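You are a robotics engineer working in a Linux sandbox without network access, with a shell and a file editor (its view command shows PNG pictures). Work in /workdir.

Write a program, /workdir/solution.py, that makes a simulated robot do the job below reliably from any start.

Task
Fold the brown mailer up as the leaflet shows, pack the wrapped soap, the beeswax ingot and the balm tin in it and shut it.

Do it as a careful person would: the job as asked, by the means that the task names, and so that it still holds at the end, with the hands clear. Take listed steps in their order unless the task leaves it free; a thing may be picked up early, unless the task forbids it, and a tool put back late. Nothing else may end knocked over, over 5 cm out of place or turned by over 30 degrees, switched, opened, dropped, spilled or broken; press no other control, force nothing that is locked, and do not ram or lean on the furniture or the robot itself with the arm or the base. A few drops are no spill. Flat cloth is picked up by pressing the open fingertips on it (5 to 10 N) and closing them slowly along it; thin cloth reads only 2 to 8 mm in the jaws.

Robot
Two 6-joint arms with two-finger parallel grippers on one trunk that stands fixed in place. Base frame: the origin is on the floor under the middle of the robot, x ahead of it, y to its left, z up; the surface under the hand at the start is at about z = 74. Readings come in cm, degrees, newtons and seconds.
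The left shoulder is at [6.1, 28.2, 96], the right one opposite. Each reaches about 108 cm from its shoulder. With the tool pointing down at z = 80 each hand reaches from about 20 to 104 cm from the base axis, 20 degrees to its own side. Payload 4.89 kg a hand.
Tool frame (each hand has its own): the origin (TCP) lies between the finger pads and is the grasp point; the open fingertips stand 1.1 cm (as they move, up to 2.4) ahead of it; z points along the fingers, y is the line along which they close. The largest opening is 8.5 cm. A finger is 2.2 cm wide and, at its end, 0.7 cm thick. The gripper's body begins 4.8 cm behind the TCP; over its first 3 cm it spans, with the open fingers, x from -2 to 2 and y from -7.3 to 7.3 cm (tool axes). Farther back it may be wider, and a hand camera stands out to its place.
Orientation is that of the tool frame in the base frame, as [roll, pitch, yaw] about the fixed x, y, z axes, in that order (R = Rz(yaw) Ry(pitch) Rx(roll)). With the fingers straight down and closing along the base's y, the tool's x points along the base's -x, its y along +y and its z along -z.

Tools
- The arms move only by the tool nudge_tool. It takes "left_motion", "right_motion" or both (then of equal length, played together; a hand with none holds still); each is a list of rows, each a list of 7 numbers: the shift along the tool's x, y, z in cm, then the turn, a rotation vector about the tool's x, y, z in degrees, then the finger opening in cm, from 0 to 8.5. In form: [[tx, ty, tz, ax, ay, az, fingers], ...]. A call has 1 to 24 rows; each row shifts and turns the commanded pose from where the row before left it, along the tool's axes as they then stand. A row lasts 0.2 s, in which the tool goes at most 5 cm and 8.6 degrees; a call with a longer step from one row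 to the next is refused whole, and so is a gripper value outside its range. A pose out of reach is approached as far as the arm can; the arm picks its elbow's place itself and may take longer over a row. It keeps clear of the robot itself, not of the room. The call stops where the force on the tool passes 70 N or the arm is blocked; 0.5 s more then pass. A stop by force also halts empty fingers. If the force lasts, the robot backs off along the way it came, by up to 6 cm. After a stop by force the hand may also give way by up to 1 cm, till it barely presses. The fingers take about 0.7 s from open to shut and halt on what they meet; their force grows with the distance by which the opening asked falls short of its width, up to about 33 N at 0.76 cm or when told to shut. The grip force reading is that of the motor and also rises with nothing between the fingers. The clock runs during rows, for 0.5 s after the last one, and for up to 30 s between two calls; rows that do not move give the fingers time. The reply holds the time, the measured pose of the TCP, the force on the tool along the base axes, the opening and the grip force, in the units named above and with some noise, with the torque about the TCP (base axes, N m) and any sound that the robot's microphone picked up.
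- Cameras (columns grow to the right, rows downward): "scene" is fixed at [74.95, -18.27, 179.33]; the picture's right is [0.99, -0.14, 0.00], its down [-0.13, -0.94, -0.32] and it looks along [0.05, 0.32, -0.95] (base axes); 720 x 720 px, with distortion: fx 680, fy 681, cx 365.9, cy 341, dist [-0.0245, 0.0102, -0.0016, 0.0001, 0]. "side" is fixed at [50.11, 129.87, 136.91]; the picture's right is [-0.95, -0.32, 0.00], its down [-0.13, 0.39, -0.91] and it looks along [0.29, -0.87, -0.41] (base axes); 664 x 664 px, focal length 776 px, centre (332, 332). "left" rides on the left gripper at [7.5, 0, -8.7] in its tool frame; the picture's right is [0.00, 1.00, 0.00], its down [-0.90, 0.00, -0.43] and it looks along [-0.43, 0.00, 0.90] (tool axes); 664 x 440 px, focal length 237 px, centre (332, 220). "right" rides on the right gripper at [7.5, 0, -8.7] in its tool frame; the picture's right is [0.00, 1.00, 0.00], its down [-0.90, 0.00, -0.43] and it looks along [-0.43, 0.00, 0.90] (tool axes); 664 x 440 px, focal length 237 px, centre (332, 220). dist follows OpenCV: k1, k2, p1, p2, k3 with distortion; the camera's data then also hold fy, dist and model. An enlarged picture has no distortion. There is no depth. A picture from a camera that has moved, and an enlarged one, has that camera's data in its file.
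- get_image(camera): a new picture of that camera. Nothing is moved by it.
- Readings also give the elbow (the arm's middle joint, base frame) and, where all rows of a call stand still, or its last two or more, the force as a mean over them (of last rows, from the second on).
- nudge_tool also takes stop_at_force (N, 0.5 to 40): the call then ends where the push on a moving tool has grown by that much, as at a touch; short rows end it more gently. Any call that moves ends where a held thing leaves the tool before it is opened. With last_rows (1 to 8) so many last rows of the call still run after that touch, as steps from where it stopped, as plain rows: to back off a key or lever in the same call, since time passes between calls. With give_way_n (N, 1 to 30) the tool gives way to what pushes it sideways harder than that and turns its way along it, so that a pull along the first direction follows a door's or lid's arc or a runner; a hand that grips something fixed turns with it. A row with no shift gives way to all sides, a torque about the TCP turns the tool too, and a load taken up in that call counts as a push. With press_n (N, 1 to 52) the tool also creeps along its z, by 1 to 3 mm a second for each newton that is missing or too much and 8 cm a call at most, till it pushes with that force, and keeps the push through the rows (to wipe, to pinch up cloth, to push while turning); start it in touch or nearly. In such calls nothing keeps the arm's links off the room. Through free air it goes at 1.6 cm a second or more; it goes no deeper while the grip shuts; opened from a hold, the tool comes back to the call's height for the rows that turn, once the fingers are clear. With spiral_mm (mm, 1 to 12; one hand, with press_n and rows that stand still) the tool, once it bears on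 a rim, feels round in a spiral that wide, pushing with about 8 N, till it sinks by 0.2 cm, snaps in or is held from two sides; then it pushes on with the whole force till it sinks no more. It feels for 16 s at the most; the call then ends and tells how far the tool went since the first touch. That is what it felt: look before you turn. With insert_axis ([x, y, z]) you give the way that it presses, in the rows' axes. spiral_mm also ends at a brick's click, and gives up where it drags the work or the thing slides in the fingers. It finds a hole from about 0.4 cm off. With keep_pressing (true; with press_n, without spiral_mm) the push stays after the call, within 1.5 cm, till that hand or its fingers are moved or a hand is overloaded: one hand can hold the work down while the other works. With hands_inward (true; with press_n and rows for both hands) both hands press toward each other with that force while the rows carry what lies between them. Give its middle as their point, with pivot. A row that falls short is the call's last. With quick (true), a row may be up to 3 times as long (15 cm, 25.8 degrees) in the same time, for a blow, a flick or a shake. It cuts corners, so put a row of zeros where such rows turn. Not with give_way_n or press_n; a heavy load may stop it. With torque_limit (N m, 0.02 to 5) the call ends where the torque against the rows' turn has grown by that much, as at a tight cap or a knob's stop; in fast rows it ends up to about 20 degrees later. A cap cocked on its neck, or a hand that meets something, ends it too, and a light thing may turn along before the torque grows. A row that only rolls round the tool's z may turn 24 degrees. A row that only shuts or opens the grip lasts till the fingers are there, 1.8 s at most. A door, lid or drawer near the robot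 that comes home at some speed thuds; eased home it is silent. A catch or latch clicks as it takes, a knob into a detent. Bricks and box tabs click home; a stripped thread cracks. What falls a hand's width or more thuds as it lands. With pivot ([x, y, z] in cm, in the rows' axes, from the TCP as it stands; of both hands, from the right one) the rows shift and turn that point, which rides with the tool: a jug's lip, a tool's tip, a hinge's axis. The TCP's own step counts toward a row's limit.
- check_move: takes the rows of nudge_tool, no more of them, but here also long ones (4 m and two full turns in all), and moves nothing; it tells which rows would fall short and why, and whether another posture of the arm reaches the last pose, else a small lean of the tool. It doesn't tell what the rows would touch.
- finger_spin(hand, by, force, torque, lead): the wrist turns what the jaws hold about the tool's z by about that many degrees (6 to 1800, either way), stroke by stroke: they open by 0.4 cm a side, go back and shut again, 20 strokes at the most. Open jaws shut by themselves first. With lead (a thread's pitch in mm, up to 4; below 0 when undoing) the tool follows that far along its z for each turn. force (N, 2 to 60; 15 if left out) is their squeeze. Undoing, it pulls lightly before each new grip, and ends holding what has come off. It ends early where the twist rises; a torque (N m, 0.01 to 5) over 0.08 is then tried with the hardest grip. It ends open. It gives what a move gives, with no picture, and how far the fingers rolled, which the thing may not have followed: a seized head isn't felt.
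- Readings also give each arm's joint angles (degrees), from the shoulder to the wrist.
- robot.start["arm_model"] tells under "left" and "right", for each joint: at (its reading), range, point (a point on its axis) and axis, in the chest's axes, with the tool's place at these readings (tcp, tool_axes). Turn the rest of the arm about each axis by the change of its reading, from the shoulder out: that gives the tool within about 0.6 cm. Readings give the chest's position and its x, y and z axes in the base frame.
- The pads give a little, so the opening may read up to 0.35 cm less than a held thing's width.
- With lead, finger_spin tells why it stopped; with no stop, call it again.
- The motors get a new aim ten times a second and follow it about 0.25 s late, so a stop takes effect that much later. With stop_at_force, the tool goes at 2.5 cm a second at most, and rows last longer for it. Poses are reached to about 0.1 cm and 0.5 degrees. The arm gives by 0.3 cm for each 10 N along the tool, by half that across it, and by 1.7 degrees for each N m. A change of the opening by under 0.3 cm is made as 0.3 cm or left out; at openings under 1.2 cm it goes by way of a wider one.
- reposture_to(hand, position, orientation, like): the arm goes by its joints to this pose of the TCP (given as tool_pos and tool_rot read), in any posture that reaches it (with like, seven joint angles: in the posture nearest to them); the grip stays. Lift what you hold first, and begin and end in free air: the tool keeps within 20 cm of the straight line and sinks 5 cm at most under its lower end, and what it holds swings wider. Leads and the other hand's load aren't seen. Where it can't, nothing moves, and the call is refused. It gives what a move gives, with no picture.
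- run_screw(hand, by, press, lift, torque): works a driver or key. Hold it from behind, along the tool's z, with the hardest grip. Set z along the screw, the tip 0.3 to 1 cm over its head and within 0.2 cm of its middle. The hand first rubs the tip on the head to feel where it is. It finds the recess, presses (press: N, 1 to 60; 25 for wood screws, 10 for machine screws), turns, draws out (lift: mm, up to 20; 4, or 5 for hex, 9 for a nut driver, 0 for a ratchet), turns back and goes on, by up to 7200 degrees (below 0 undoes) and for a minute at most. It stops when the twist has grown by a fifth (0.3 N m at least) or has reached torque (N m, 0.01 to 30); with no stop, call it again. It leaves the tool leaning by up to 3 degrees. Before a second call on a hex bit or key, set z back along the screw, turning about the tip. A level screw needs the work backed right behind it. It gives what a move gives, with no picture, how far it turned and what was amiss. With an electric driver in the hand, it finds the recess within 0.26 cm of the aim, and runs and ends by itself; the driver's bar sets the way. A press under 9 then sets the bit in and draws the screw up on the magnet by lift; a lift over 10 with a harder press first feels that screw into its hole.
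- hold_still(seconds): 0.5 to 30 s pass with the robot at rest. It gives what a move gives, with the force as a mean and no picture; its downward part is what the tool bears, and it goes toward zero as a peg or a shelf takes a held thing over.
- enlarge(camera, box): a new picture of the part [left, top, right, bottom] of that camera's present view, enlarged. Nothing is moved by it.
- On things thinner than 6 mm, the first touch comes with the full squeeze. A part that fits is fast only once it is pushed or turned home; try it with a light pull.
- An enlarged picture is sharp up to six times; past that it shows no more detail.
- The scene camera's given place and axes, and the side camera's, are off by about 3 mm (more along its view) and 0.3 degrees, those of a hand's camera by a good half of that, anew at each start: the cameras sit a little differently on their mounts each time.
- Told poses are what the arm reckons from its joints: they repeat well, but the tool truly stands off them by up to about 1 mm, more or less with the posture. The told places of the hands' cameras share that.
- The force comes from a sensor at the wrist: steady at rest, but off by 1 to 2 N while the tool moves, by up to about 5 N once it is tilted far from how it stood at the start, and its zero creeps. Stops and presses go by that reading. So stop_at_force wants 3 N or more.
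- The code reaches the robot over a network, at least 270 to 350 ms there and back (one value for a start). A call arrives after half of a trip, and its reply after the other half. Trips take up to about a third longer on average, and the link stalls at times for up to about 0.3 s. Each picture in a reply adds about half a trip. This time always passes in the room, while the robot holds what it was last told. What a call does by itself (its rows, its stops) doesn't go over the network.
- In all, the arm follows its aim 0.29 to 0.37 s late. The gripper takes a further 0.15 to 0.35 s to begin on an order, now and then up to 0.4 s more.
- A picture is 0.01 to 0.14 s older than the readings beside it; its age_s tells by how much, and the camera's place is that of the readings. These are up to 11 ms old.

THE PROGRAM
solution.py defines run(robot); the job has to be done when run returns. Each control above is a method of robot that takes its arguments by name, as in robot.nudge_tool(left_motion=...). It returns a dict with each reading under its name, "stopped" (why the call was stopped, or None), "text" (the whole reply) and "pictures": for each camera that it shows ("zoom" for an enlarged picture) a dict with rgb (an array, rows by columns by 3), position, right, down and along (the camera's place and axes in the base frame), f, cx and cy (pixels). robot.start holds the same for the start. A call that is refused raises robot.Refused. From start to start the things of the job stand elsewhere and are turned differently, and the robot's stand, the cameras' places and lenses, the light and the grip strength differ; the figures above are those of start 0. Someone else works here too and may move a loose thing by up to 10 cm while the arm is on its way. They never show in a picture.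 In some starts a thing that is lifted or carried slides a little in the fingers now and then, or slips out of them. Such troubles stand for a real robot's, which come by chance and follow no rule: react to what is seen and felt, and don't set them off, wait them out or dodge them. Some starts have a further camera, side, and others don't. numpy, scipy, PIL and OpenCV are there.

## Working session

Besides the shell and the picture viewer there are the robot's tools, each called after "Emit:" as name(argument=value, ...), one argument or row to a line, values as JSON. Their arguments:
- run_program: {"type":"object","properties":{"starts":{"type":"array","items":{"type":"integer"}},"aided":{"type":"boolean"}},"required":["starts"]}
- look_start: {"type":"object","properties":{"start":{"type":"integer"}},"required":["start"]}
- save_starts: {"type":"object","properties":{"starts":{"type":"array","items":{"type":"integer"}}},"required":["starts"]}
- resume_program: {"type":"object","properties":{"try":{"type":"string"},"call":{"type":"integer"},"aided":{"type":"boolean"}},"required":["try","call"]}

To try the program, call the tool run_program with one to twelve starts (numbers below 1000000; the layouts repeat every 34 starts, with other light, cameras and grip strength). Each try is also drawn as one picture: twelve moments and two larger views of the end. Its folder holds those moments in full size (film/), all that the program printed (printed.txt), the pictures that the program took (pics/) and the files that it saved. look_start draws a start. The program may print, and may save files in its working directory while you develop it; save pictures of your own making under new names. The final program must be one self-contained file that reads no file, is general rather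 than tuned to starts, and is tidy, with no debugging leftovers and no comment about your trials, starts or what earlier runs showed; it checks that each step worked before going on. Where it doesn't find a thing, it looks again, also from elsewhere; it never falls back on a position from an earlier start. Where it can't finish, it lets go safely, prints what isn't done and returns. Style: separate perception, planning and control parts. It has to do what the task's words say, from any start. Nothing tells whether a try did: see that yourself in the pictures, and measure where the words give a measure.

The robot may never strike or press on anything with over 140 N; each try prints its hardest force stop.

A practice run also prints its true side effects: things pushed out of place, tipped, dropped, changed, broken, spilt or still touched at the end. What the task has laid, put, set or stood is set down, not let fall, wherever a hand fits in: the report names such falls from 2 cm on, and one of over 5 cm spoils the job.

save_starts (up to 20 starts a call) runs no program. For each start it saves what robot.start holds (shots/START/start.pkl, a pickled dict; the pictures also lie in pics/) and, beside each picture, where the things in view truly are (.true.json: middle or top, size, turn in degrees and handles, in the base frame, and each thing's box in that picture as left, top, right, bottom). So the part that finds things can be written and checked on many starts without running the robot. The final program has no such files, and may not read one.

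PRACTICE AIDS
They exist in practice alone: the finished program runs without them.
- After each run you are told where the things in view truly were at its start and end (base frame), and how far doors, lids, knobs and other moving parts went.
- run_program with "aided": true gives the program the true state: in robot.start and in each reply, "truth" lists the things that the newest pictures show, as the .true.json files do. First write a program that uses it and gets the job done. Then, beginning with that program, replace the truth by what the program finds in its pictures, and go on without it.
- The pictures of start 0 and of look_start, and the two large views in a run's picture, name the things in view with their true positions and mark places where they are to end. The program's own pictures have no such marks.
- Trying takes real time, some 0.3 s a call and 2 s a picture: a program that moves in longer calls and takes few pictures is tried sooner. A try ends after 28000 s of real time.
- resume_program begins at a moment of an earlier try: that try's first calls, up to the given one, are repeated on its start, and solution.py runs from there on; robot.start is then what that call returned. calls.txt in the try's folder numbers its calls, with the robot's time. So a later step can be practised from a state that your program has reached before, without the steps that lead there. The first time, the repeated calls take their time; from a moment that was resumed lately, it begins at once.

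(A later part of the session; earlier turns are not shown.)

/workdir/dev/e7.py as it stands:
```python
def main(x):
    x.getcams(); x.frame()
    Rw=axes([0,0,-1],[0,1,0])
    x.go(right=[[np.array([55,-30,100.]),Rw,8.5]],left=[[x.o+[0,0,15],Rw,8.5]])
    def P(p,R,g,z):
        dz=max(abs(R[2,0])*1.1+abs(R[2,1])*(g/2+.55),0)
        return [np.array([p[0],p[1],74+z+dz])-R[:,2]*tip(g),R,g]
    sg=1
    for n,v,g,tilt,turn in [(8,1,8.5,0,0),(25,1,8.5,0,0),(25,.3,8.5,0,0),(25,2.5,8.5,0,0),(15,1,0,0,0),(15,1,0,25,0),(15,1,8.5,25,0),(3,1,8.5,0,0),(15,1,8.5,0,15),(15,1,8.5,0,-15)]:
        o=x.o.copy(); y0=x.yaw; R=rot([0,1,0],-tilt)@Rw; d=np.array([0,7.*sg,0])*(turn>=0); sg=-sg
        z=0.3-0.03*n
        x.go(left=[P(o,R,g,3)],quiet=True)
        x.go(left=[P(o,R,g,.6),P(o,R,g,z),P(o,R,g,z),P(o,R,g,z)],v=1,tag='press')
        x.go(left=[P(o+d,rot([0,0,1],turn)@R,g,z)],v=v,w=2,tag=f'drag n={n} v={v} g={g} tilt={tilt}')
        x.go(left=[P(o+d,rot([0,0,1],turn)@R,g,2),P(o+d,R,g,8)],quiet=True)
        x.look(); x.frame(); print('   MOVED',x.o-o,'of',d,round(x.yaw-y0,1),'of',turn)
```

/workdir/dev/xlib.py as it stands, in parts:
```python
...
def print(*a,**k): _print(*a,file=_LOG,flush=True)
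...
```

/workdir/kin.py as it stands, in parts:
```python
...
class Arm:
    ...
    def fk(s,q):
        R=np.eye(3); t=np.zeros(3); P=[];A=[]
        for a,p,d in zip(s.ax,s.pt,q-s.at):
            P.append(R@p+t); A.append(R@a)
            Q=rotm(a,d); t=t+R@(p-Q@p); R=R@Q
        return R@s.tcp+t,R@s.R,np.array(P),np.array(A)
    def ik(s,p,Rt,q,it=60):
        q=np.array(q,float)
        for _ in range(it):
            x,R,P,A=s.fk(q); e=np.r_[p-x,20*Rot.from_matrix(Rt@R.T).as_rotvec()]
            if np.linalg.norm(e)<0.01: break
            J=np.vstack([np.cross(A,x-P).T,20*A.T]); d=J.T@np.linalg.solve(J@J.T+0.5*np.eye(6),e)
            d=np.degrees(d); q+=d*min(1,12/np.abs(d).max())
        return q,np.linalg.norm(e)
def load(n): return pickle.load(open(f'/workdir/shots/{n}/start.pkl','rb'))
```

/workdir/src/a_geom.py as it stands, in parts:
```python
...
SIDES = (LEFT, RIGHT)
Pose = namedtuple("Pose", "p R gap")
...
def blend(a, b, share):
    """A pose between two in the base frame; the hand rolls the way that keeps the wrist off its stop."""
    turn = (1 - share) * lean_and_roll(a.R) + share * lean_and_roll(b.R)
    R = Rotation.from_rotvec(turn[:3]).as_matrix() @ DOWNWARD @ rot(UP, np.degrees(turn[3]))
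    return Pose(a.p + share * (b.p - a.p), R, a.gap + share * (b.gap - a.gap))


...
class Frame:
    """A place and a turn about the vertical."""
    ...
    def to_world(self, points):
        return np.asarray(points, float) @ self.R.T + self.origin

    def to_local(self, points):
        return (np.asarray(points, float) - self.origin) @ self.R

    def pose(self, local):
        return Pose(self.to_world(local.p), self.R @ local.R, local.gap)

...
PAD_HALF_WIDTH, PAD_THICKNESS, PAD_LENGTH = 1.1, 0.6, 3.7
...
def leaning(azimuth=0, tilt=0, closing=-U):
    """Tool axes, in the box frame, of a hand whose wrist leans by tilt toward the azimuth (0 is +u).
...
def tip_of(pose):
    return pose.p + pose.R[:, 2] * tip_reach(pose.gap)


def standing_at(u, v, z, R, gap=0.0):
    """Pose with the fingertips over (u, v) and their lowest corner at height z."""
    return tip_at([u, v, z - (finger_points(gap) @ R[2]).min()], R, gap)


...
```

View /workdir/pics/m.png

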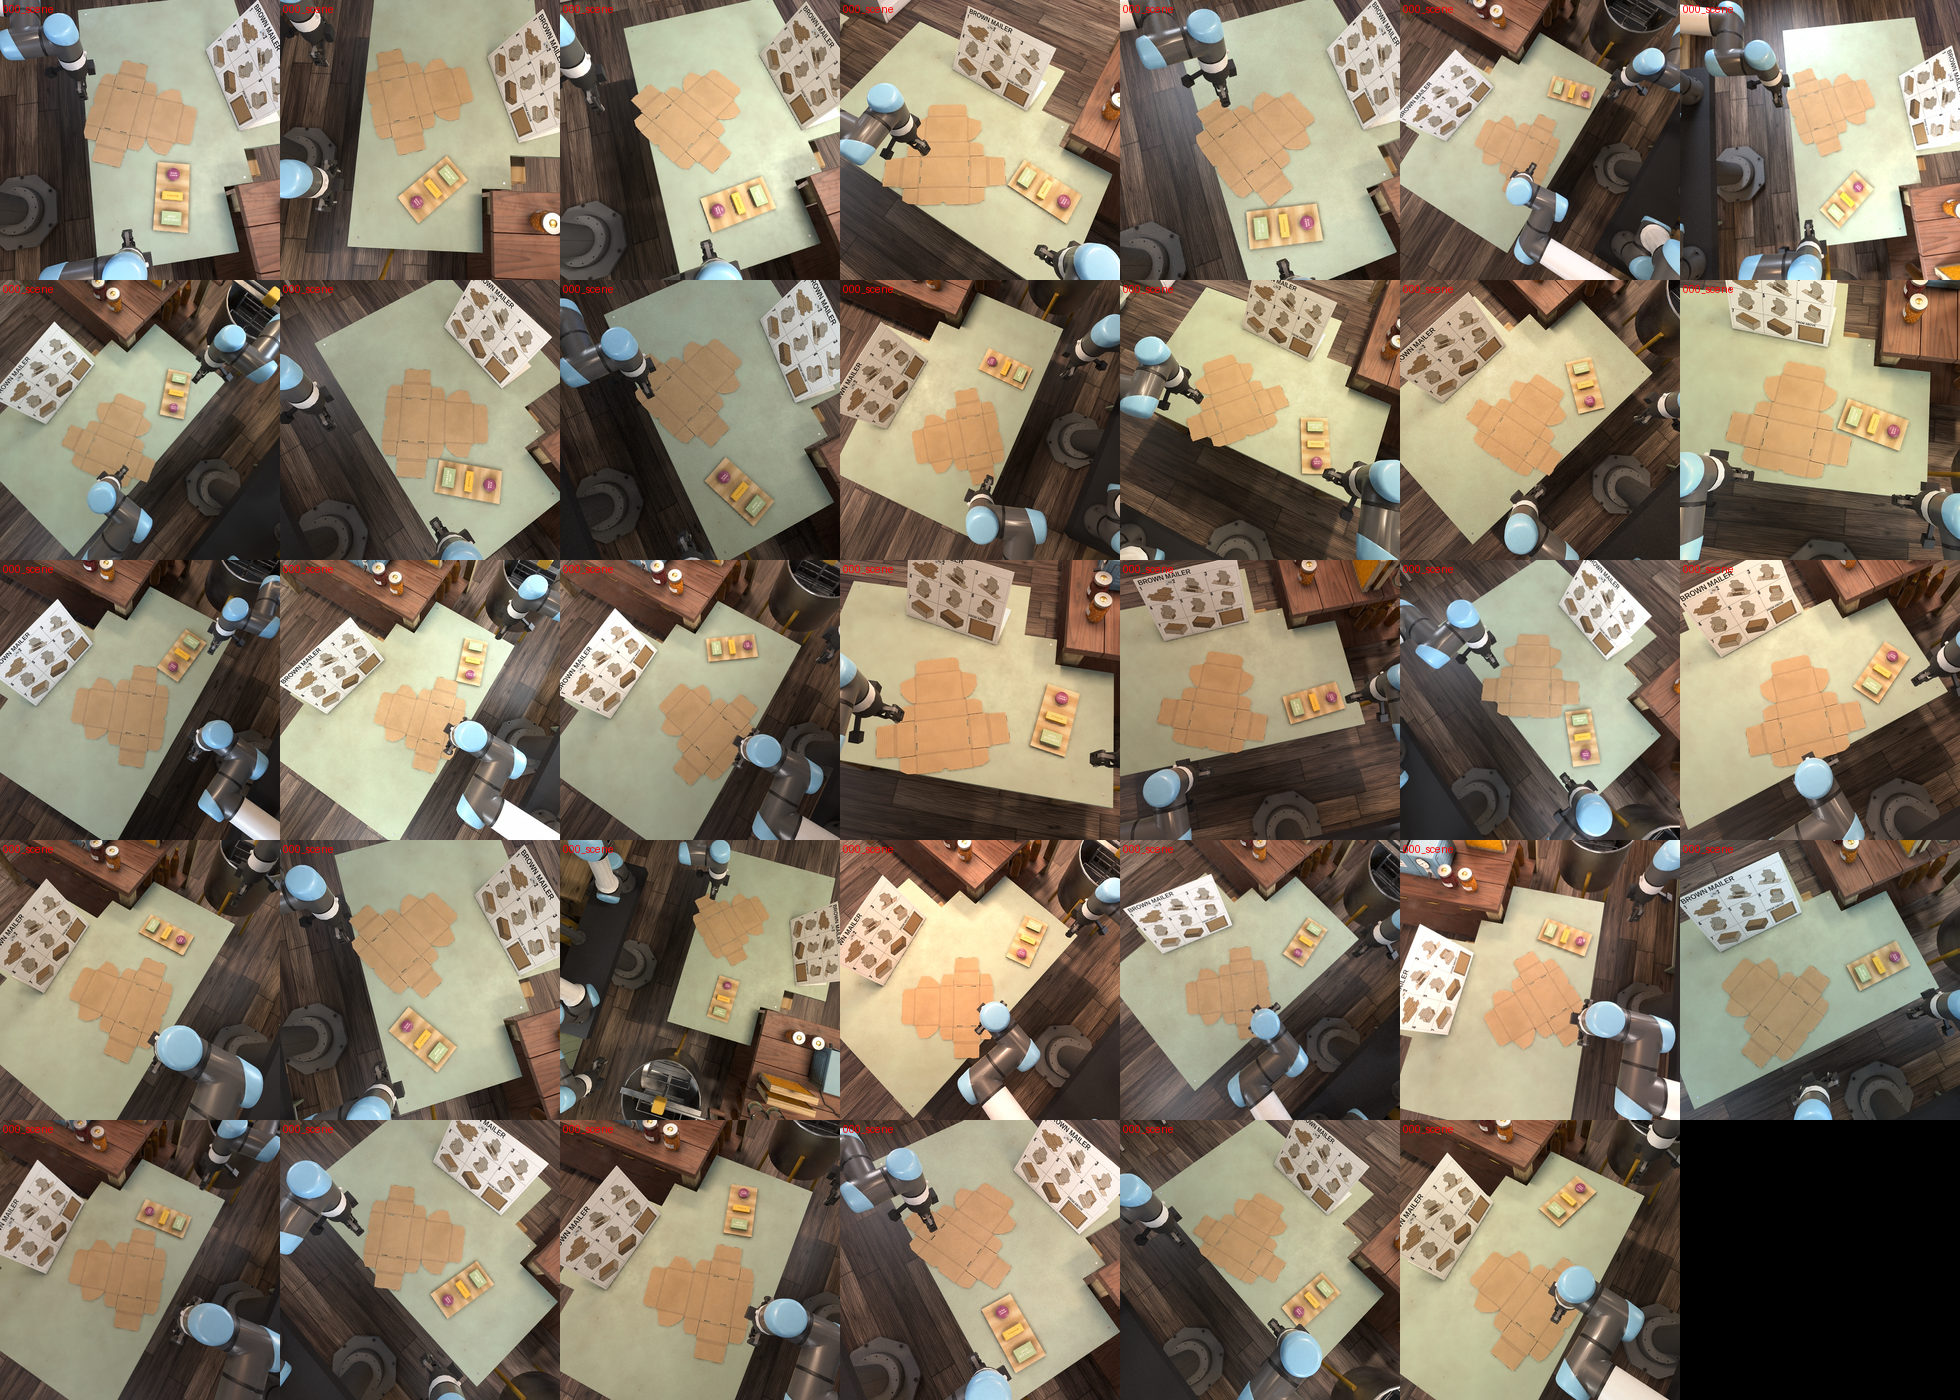

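```bash
cd /workdir; cat > /tmp/w.py <<'E'
exec(open('/workdir/clr.py').read())
import json,glob
L=json.load(open('/workdir/layouts.json'))
for n in range(34):
    l=L[str(n)]; B=Frame(*l['b'],74,l['byaw']); 
    def cl(F,P):
        q=B.to_local(F.to_world(P)); d=np.abs(q[:,:2])-[6.5,13]; return (np.linalg.norm(np.maximum(d,0),axis=1)+np.minimum(d.max(1),0)).min()
    f=Frame(*l['o'],74,l['yaw']); o=''
    for way in (-1,1):
        notch = lambda s, clear, z: standing_at(s * (15.75 + PAD_THICKNESS + clear), s * way * (6.45 + PAD_HALF_WIDTH + clear), z, leaning())
        c=cl(f,tip_of(notch(1,1.5,0))[None])-1.3
        Q=[]
        for s in SIDES:
            A=ARM[s]; q=A.at; s0=Pose(*A.fk(q)[:2],0); w=f.pose(notch(s,1.5,8))
            for k in np.linspace(0,1,8): b=blend(s0,w,k); q,e=A.ik(b.p,b.R,q)
            Q.append(f'pan{q[0]:.0f} el{q[2]:.0f} e{e:.0f}')
        o+=f" | way{way} board {c:.1f} {Q}"
    print(n,l['yaw'],'pref',1 if l['yaw']<-115 else -1,o)
E
python3 /tmp/w.py
```

```text
0 -112.0 pref -1  | way-1 board 27.9 ['pan-10 el57 e0', 'pan38 el68 e0'] | way1 board 9.8 ['pan-18 el95 e0', 'pan28 el45 e0']
1 -74.0 pref -1  | way-1 board 19.1 ['pan-8 el83 e0', 'pan22 el74 e0'] | way1 board 11.2 ['pan-5 el114 e0', 'pan21 el7 e1']
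2 -59.0 pref -1  | way-1 board 10.9 ['pan-16 el98 e0', 'pan27 el55 e0'] | way1 board 19.1 ['pan-11 el124 e0', 'pan27 el2 e7']
3 -57.0 pref -1  | way-1 board 6.4 ['pan-15 el93 e0', 'pan25 el47 e0'] | way1 board 13.5 ['pan-8 el119 e0', 'pan26 el9 e9']
4 -71.0 pref -1  | way-1 board 3.5 ['pan-11 el93 e0', 'pan25 el75 e0'] | way1 board 13.1 ['pan-8 el122 e0', 'pan24 el10 e1']
5 -84.0 pref -1  | way-1 board 18.7 ['pan-14 el71 e0', 'pan30 el60 e0'] | way1 board 16.9 ['pan-17 el107 e0', 'pan26 el8 e4']
6 -77.0 pref -1  | way-1 board 23.7 ['pan-13 el85 e0', 'pan28 el68 e0'] | way1 board 18.2 ['pan-14 el117 e0', 'pan25 el2 e2']
7 -161.0 pref 1  | way-1 board 37.0 ['pan1 el2 e2', 'pan46 el18 e0'] | way1 board 18.9 ['pan-10 el40 e0', 'pan34 el58 e0']
8 -127.0 pref 1  | way-1 board 18.9 ['pan2 el23 e0', 'pan33 el79 e0'] | way1 board 0.9 ['pan-6 el76 e0', 'pan21 el67 e0']
9 -70.0 pref -1  | way-1 board 12.5 ['pan-13 el90 e0', 'pan26 el67 e0'] | way1 board 18.1 ['pan-10 el120 e0', 'pan25 el-8 e3']
10 -54.0 pref -1  | way-1 board 11.3 ['pan-18 el88 e0', 'pan26 el16 e0'] | way1 board 22.7 ['pan-11 el115 e0', 'pan27 el3 e14']
11 -44.0 pref -1  | way-1 board 8.6 ['pan-18 el101 e0', 'pan26 el17 e0'] | way1 board 22.9 ['pan-7 el122 e0', 'pan29 el6 e14']
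12 -167.0 pref 1  | way-1 board 34.2 ['pan3 el10 e3', 'pan45 el-4 e2'] | way1 board 16.2 ['pan-8 el21 e0', 'pan35 el54 e0']
13 -96.0 pref -1  | way-1 board 15.7 ['pan-8 el63 e0', 'pan29 el75 e0'] | way1 board -1.0 ['pan-12 el102 e0', 'pan23 el32 e0']
14 -68.0 pref -1  | way-1 board 3.0 ['pan-9 el77 e0', 'pan22 el56 e0'] | way1 board 14.6 ['pan-5 el109 e0', 'pan22 el1 e6']
15 -73.0 pref -1  | way-1 board 5.6 ['pan-15 el87 e0', 'pan29 el63 e0'] | way1 board 13.9 ['pan-15 el118 e0', 'pan27 el10 e4']
16 -101.0 pref -1  | way-1 board 32.6 ['pan-14 el69 e0', 'pan38 el66 e0'] | way1 board 18.9 ['pan-22 el104 e0', 'pan29 el28 e0']
17 -73.0 pref -1  | way-1 board 12.4 ['pan-9 el86 e0', 'pan24 el72 e0'] | way1 board 18.6 ['pan-7 el116 e0', 'pan22 el5 e2']
18 -111.0 pref -1  | way-1 board 20.1 ['pan-7 el55 e0', 'pan35 el75 e0'] | way1 board 12.1 ['pan-14 el94 e0', 'pan25 el51 e0']
19 -42.0 pref -1  | way-1 board -0.4 ['pan-14 el103 e0', 'pan24 el28 e0'] | way1 board 17.5 ['pan-2 el121 e0', 'pan28 el10 e12']
20 -103.0 pref -1  | way-1 board 16.9 ['pan-12 el67 e0', 'pan37 el71 e0'] | way1 board 5.5 ['pan-19 el103 e0', 'pan27 el39 e0']
21 -78.0 pref -1  | way-1 board 13.2 ['pan-10 el74 e0', 'pan25 el64 e0'] | way1 board 16.1 ['pan-10 el109 e0', 'pan23 el9 e4']
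22 -62.0 pref -1  | way-1 board 4.6 ['pan-13 el93 e0', 'pan24 el60 e0'] | way1 board 20.9 ['pan-7 el120 e0', 'pan25 el7 e6']
23 -45.0 pref -1  | way-1 board 8.7 ['pan-21 el103 e0', 'pan28 el14 e0'] | way1 board 21.9 ['pan-11 el125 e0', 'pan31 el6 e15']
24 -46.0 pref -1  | way-1 board 11.8 ['pan-13 el100 e0', 'pan23 el35 e0'] | way1 board 28.7 ['pan-2 el120 e0', 'pan26 el-9 e11']
25 -35.0 pref -1  | way-1 board 12.8 ['pan-12 el100 e0', 'pan23 el-3 e3'] | way1 board 30.9 ['pan2 el114 e0', 'pan27 el-8 e17']
26 -47.0 pref -1  | way-1 board 6.8 ['pan-5 el93 e0', 'pan17 el45 e0'] | way1 board 21.5 ['pan8 el110 e0', 'pan21 el9 e9']
27 -64.0 pref -1  | way-1 board 12.7 ['pan-13 el84 e0', 'pan25 el50 e0'] | way1 board 21.8 ['pan-9 el114 e0', 'pan25 el-7 e9']
28 -70.0 pref -1  | way-1 board 6.4 ['pan-14 el77 e0', 'pan26 el48 e0'] | way1 board 10.5 ['pan-12 el110 e0', 'pan25 el-9 e8']
29 -141.0 pref 1  | way-1 board 28.1 ['pan-10 el27 e0', 'pan49 el-4 e1'] | way1 board 11.1 ['pan-21 el63 e0', 'pan37 el33 e0']
30 -77.0 pref -1  | way-1 board 11.6 ['pan-11 el71 e0', 'pan25 el57 e0'] | way1 board 12.2 ['pan-11 el106 e0', 'pan23 el7 e6']
31 -67.0 pref -1  | way-1 board 7.6 ['pan-14 el91 e0', 'pan26 el63 e0'] | way1 board 16.4 ['pan-11 el120 e0', 'pan26 el-3 e5']
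32 -74.0 pref -1  | way-1 board 14.8 ['pan-10 el85 e0', 'pan25 el71 e0'] | way1 board 20.7 ['pan-8 el116 e0', 'pan23 el5 e2']
33 -97.0 pref -1  | way-1 board 28.5 ['pan-12 el66 e0', 'pan34 el67 e0'] | way1 board 16.7 ['pan-18 el103 e0', 'pan27 el19 e0']
```

```bash
cd /workdir; ls runs dev; grep -il "drag" runs/*/solution.py dev/* | head; for r in 003 004 005 006; do echo == $r; head -c 1500 runs/${r}*/printed.txt 2>/dev/null | head -20; done
```

```text
dev:
e1.py
e2.py
e3.py
e4.py
e5.py
e6.py
e7.py
xlib.py

runs:
003_start3
004_start33
005_start33
006_start21
006_start30
006_start33
006_start5
007_start21
007_start30
007_start33
007_start5
008_start33
009_start33
010_start33
010_start5
011_start33
011_start5
011_start8
012_start33
012_start5
012_start8
013_start33
013_start5
014_start33
014_start5
015_start33
016_start33
017_start33
018_start33
019_start33
020_start33
021_start33
022_start33
023_start33
024_start33
024_start5
025_start33
026_start33
027_start33
028_start33
029_start33
030_start33
031_start33
032_start33
033_start33
034_start33
035_start33
036_start33
037_start33
038_start33
039_start33
040_start33
041_start33
042_start33
043_start33
044_start33
runs/008_start33/solution.py
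runs/010_start33/solution.py
runs/010_start5/solution.py
dev/e5.py
dev/e7.py
== 003
[{'name': 'brown mailer', 'centre': [74.1, 25.7, 74.1], 'size': [20.6, 12.8, 0.3], 'yaw': -57.0, 'tilt': 0, 'foot_top_z': [74.0, 74.3]}, {'name': 'wrapped soap', 'centre': [88.7, -3.8, 75.8], 'size': [7.4, 4.8, 1.9], 'yaw': -3.0, 'tilt': 0, 'foot_top_z': [74.9, 76.8]}, {'name': 'brown mailer inside', 'top': [74.4, 25.9, 74.3], 'size': [16.2, 10.1], 'yaw': -57.0}, {'name': 'beeswax ingot', 'centre': [88.3, -12.0, 75.7], 'size': [8.0, 3.2, 1.6], 'yaw': -3.0, 'tilt': 0, 'foot_top_z': [74.9, 76.5]}, {'name': 'balm tin', 'centre': [87.8, -20.2, 75.7], 'size': [5.0, 5.0, 1.7], 'yaw': -3.0, 'tilt': 0, 'foot_top_z': [74.9, 76.6]}, {'name': 'brown mailer left outer wall', 'centre': [66.7, 37.3, 74.1], 'moves': 'turns', 'axis': [0.84, 0.54, 0.0], 'pivot': [68.5, 34.4, 74.1], 'now': 0.0, 'shut_open': [90.0, 0.0]}, {'name': 'brown mailer left back ear', 'centre': [75.3, 41.7, 74.1], 'handles': [[73.7, 43.5, 74.1]], 'moves': 'turns', 'axis': [0.84, 0.54, 0.0], 'pivot': [77.0, 39.4, 74.1], 'now': 0.0, 'shut_open': [90.0, 0.0]}, {'name': 'brown mailer left wall top', 'centre': [64.7, 40.4, 74.1], 'moves': 'turns', 'axis': [0.84, 0.54, 0.0], 'pivot': [64.9, 40.1, 74.1], 'now': 0.0, 'shut_open': [90.0, 0.0]}, {'name': 'brown mailer back wall', 'centre': [82.4, 31.0, 74.1], 'moves': 'turns', 'axis': [0.54, -0.84, 0.0], 'pivot': [79.5, 29.1, 74.1], 'now': -0.0, 'shut_open': [90.0, 0.0]}, {'name': 'brown mailer left front ear', 'centre': [59.0, 31.3, 74.1], 'handles': [[58.1, 33.5, 74.1]], 'move== 004
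[1] up t=5.2 rt=7.3 stop=None | l tip=[-5.01  0.02 15.  ] err=[-0.02  0.02 -0.01] 0.1d F=[-1.43  0.13 -0.5 ] g=0.0 | r tip=[25.94  0.01 15.08] err=[-0.07  0.01  0.08] 0.2d F=[ 0.53 -0.24 -0.2 ] g=0.0 ["left joints allow a turn about the tool's z of: [330.0, -20.0]", "right joints allow a turn about the tool's z of: [320.0, -20.0]"]
clock: 5.2
left_tool_pos: [74.08, 34.98, 91.09]
left_tool_rot: [149.9, -0.1, -7.0]
left_contact_force: [0.3, 1.4, -0.5]
left_ft_torque: [-0.2, 0.05, -0.02]
left_finger_gap: 0.0
left_gripper_force: 24.2
left_joint angles: [-15.2, 33.5, 0.0, 82.7, 103.9, 62.3, 154.7]
left_elbow: [28.81, 47.48, 131.43]
right_tool_pos: [70.15, 3.06, 91.5]
right_tool_rot: [179.8, 0.1, -7.1]
right_contact_force: [-0.3, -0.5, -0.2]
right_ft_torque: [0.06, -0.05, 0.01]
right_finger_gap: 0.0
right_gripper_force: 24.2
right_joint angles: [25.3, 44.2, 0.0, 61.7, 105.7, 90.2, -147.6]
right_elbow: [32.51, -28.68, 126.51]
left joints allow a turn about the tool's z of: [330.0, -20.0]
right joints allow a turn about the tool's z of: [320.0, -20.0]
== 005
[1] up t=3.5 rt=5.9 stop= | l tip=[-5.97 -0.04 11.97] err=[ 0.04 -0.04 -0.02] 0.3d F=[-0.26  0.47  0.  ] g=0.0 | r tip=[26.98 -8.03 10.08] err=[-0.03 -0.02  0.08] 0.3d F=[0.17 0.22 0.2 ] g=0.0 []
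[3] closed [0, 1, 0] 0 t=8.7 rt=6.8 stop=stopped in row 14 (right hand): the force on the tool changed by as mu | r tip=[27.94 -8.01 -0.08] err=[-0.07 -0.01  0.42] 0.2d F=[-0.47 -0.26  0.7 ] g=0.0 []
[5] closed [0, 1, 0] 15 t=13.6 rt=6.6 stop=stopped in row 14 (right hand): the force on the tool changed by as mu | r tip=[28.02 -8.03  0.03] err=[ 0.02 -0.04  0.53] 0.2d F=[-0.27  0.57  1.2 ] g=0.0 []
[7] closed [0, 1, 0] 30 t=18.4 rt=6.2 stop=stopped in row 13 (right hand): the force on the tool changed by as mu | r tip=[28.01 -7.97  0.16] err=[0.02 0.03 0.65] 0.2d F=[0.62 1.49 0.7 ] g=0.0 []
[9] closed [0, 1, 0] 45 t=22.8 rt=4.7 stop=stopped in row 11 (right hand): the force on the tool changed by as mu | r tip=[28.02 -8.01  0.28] err=[ 0.03 -0.01  0.78] 0.1d F=[0.14 1.33 0.6 ] g=0.0 []
[11] closed [1, 0, 0] 15 t=28.2 rt=6.5 stop=stopped in row 13 (right hand): the force on the tool changed by as mu | r tip=[28.  -8.   0.2] err=[ 0.01 -0.    0.7 ] 0.2d F=[ 0.4  -0.76  1.3 ] g=0.0 []
[13] closed [1, 0, 0] 30 t=32.5 rt=5.5 stop=stopped in row 11 (right hand): the force on the tool changed by as mu | r tip=[28.03 -8.07  0.47] err=[ 0.03 -0.07  0.97] 0.3d F=[-0.11  0.09  1.4 ] g=0.0 []
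[15] closed [1, 0, 0] 45 t=36.5 rt=6.4 stop=stopped in row 9 (right hand): the force on the tool changed== 006
==> runs/006_start21/printed.txt <==
[1] up t=4.1 rt=6.4  | l tip=[-6.    0.01  1.44] err=[ 0.    0.01 -0.05] 0.3d F=[-1.26 -0.14 -0.8 ] g=0.0 | r tip=[ 5.98 -9.64  1.82] err=[-0.02  0.01  0.02] 0.2d F=[ 0.59 -0.12 -0.4 ] g=8.53 []
[2] touch t=6.1 rt=4.2 stopped in row 6 (left hand): touch's line, as far along as the tool g | l tip=[-6.01  0.01  0.7 ] err=[-0.01  0.01  1.21] 0.3d F=[-1.26 -0.65  0.5 ] g=0.0 []
[3] press t=7.7 rt=6.2  | l tip=[-5.91  0.05  0.66] err=[ 0.1   0.05 -0.04] 0.4d F=[-6.85 -3.86 13.1 ] g=0.0 []
[4] table t=10.1 rt=6.4 stopped in row 7 (right hand): touch's line, as far along as the tool  | r tip=[ 5.93 -9.7   0.92] err=[-0.07 -0.06  0.52] 0.1d F=[ 0.12  0.08 -0.2 ] g=8.53 []
z0 0.029342035333954186
cmd -13.40 [  5.99 -13.37   0.01] [ 0.14 -1.77  1.2 ]
cmd -13.30 [  5.96 -13.32   0.  ] [ 1.34 -1.41  1.9 ]
cmd -13.20 [  5.98 -13.17  -0.01] [ 0.11 -1.86  1.  ]
cmd -13.10 [  5.99 -13.11  -0.01] [ 0.16 -2.59  0.9 ]
cmd -13.00 [  5.97 -13.04   0.  ] [ 1.68 -4.14  0.6 ]
cmd -12.90 [  5.99 -12.99  -0.01] [ 2.42 -5.93  0.5 ]
[11] LOOK at edge t=18.2 ([76.2, 22.7, 74.1], -78.0, 0) {}
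[12] lift t=20.6 rt=5.6  | r tip=[ 6.   -8.72  1.06] err=[-0.   -0.01 -0.21] 0.3d F=[ 1.63 -3.41 -1.4 ] g=8.53 []
[13] LOOK held 3 t=20.6 ([76.3, 22.7, 74.1], -78.0, 0) {'front wall': 1.5}
[14] lift t=23.1 rt=5.2  | r tip=[ 5.97 -8.3   2.87] err=[-0.03  0.04 -0.1 ] 0.2d F=[ 0.01 -0.41 -0.9 ] g=8.53 []
[15] LOOK held 20 t=23.1 ([76.3, 22.7, 74.1], -78.0, 0) {'front wall': 0.9}

==> runs/006_start30/printed.txt <==
[1] up t=4.0 rt=6.4  | l tip=[-5.98  0.02  1.56] err=[0.02 0.03 0.07] 0.1d F=[ 0.67 -0.67  1.2 ] g=0.0 | r tip=[  5.91 -14.37   1.  ] err=[-0.08 -0.02  0.1 ] 0.2d F=[0.24 0.15 0.1 ] g=0.0 []
```

```bash
cd /workdir; grep -n -i -B6 -A10 "drag" dev/e7.py | cut -c1-200 | head -60; grep -i -A2 drag runs/010_start5/log.txt runs/010_start33/log.txt runs/010_start*/printed.txt | cut -c1-260 | head -20
```

```text
8-    sg=1
9-    for n,v,g,tilt,turn in [(8,1,8.5,0,0),(25,1,8.5,0,0),(25,.3,8.5,0,0),(25,2.5,8.5,0,0),(15,1,0,0,0),(15,1,0,25,0),(15,1,8.5,25,0),(3,1,8.5,0,0),(15,1,8.5,0,15),(15,1,8.5,0,-15)]:
10-        o=x.o.copy(); y0=x.yaw; R=rot([0,1,0],-tilt)@Rw; d=np.array([0,7.*sg,0])*(turn>=0); sg=-sg
11-        z=0.3-0.03*n
12-        x.go(left=[P(o,R,g,3)],quiet=True)
13-        x.go(left=[P(o,R,g,.6),P(o,R,g,z),P(o,R,g,z),P(o,R,g,z)],v=1,tag='press')
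14:        x.go(left=[P(o+d,rot([0,0,1],turn)@R,g,z)],v=v,w=2,tag=f'drag n={n} v={v} g={g} tilt={tilt}')
15-        x.go(left=[P(o+d,rot([0,0,1],turn)@R,g,2),P(o+d,R,g,8)],quiet=True)
16-        x.look(); x.frame(); print('   MOVED',x.o-o,'of',d,round(x.yaw-y0,1),'of',turn)
runs/010_start5/log.txt:[4] drag n=8 v=1 g=8.5 tilt=0 t=7.9 rt=10.0  | l tip=[-6.99  0.66  0.27] err=[-0.03 -0.01  0.18] 0.2d F=[ 2.65 -0.66  4.5 ] g=8.56 pan=-6 
runs/010_start5/log.txt-[6] LOOK  t=9.5 ([75.3, 31.5, 74.1], -86.0, 0) {}
runs/010_start5/log.txt-frame [75.3  31.48 74.  ] -86.07
--
runs/010_start5/log.txt:[9] drag n=25 v=1 g=8.5 tilt=0 t=16.3 rt=7.7  | l tip=[ 6.74 -0.38  0.21] err=[-0.22  0.1   0.6 ] 0.9d F=[-5.83 -0.3  11.7 ] g=8.64 pan=4 
runs/010_start5/log.txt-[11] LOOK  t=17.9 ([75.6, 27.6, 74.2], -84.0, 0) {}
runs/010_start5/log.txt-frame [75.6 27.6 74. ] -84.5
--
runs/010_start5/log.txt:[14] drag n=25 v=0.3 g=8.5 tilt=0 t=28.1 rt=19.1  | l tip=[-6.67  0.72  0.19] err=[0.29 0.04 0.58] 0.9d F=[ 5.91 -1.27 12.7 ] g=8.64 pan=-5 
runs/010_start5/log.txt-[16] LOOK  t=29.7 ([75.9, 31.3, 74.2], -86.0, 0) {}
runs/010_start5/log.txt-frame [75.86 31.32 74.  ] -85.87
--
runs/010_start5/log.txt:[19] drag n=25 v=2.5 g=8.5 tilt=0 t=35.6 rt=5.1  | l tip=[ 6.8  -0.37  0.24] err=[-0.16  0.13  0.63] 0.9d F=[-4.2  0.2 10.3] g=8.64 pan=4 
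runs/010_start5/log.txt-[21] LOOK  t=37.2 ([76.1, 27.4, 74.1], -84.0, 0) {}
runs/010_start5/log.txt-frame [76.1  27.42 74.  ] -83.5
--
runs/010_start5/log.txt:[24] drag n=15 v=1 g=0 tilt=0 t=44.5 rt=7.9  | l tip=[-6.74  0.87  0.25] err=[0.21 0.07 0.4 ] 0.3d F=[ 3.51 -1.    8.1 ] g=0.0 pan=-5 
runs/010_start5/log.txt-[26] LOOK  t=46.1 ([76.5, 30.9, 74.1], -85.0, 0) {}
runs/010_start5/log.txt-frame [76.46 30.88 74.  ] -85.22
--
```

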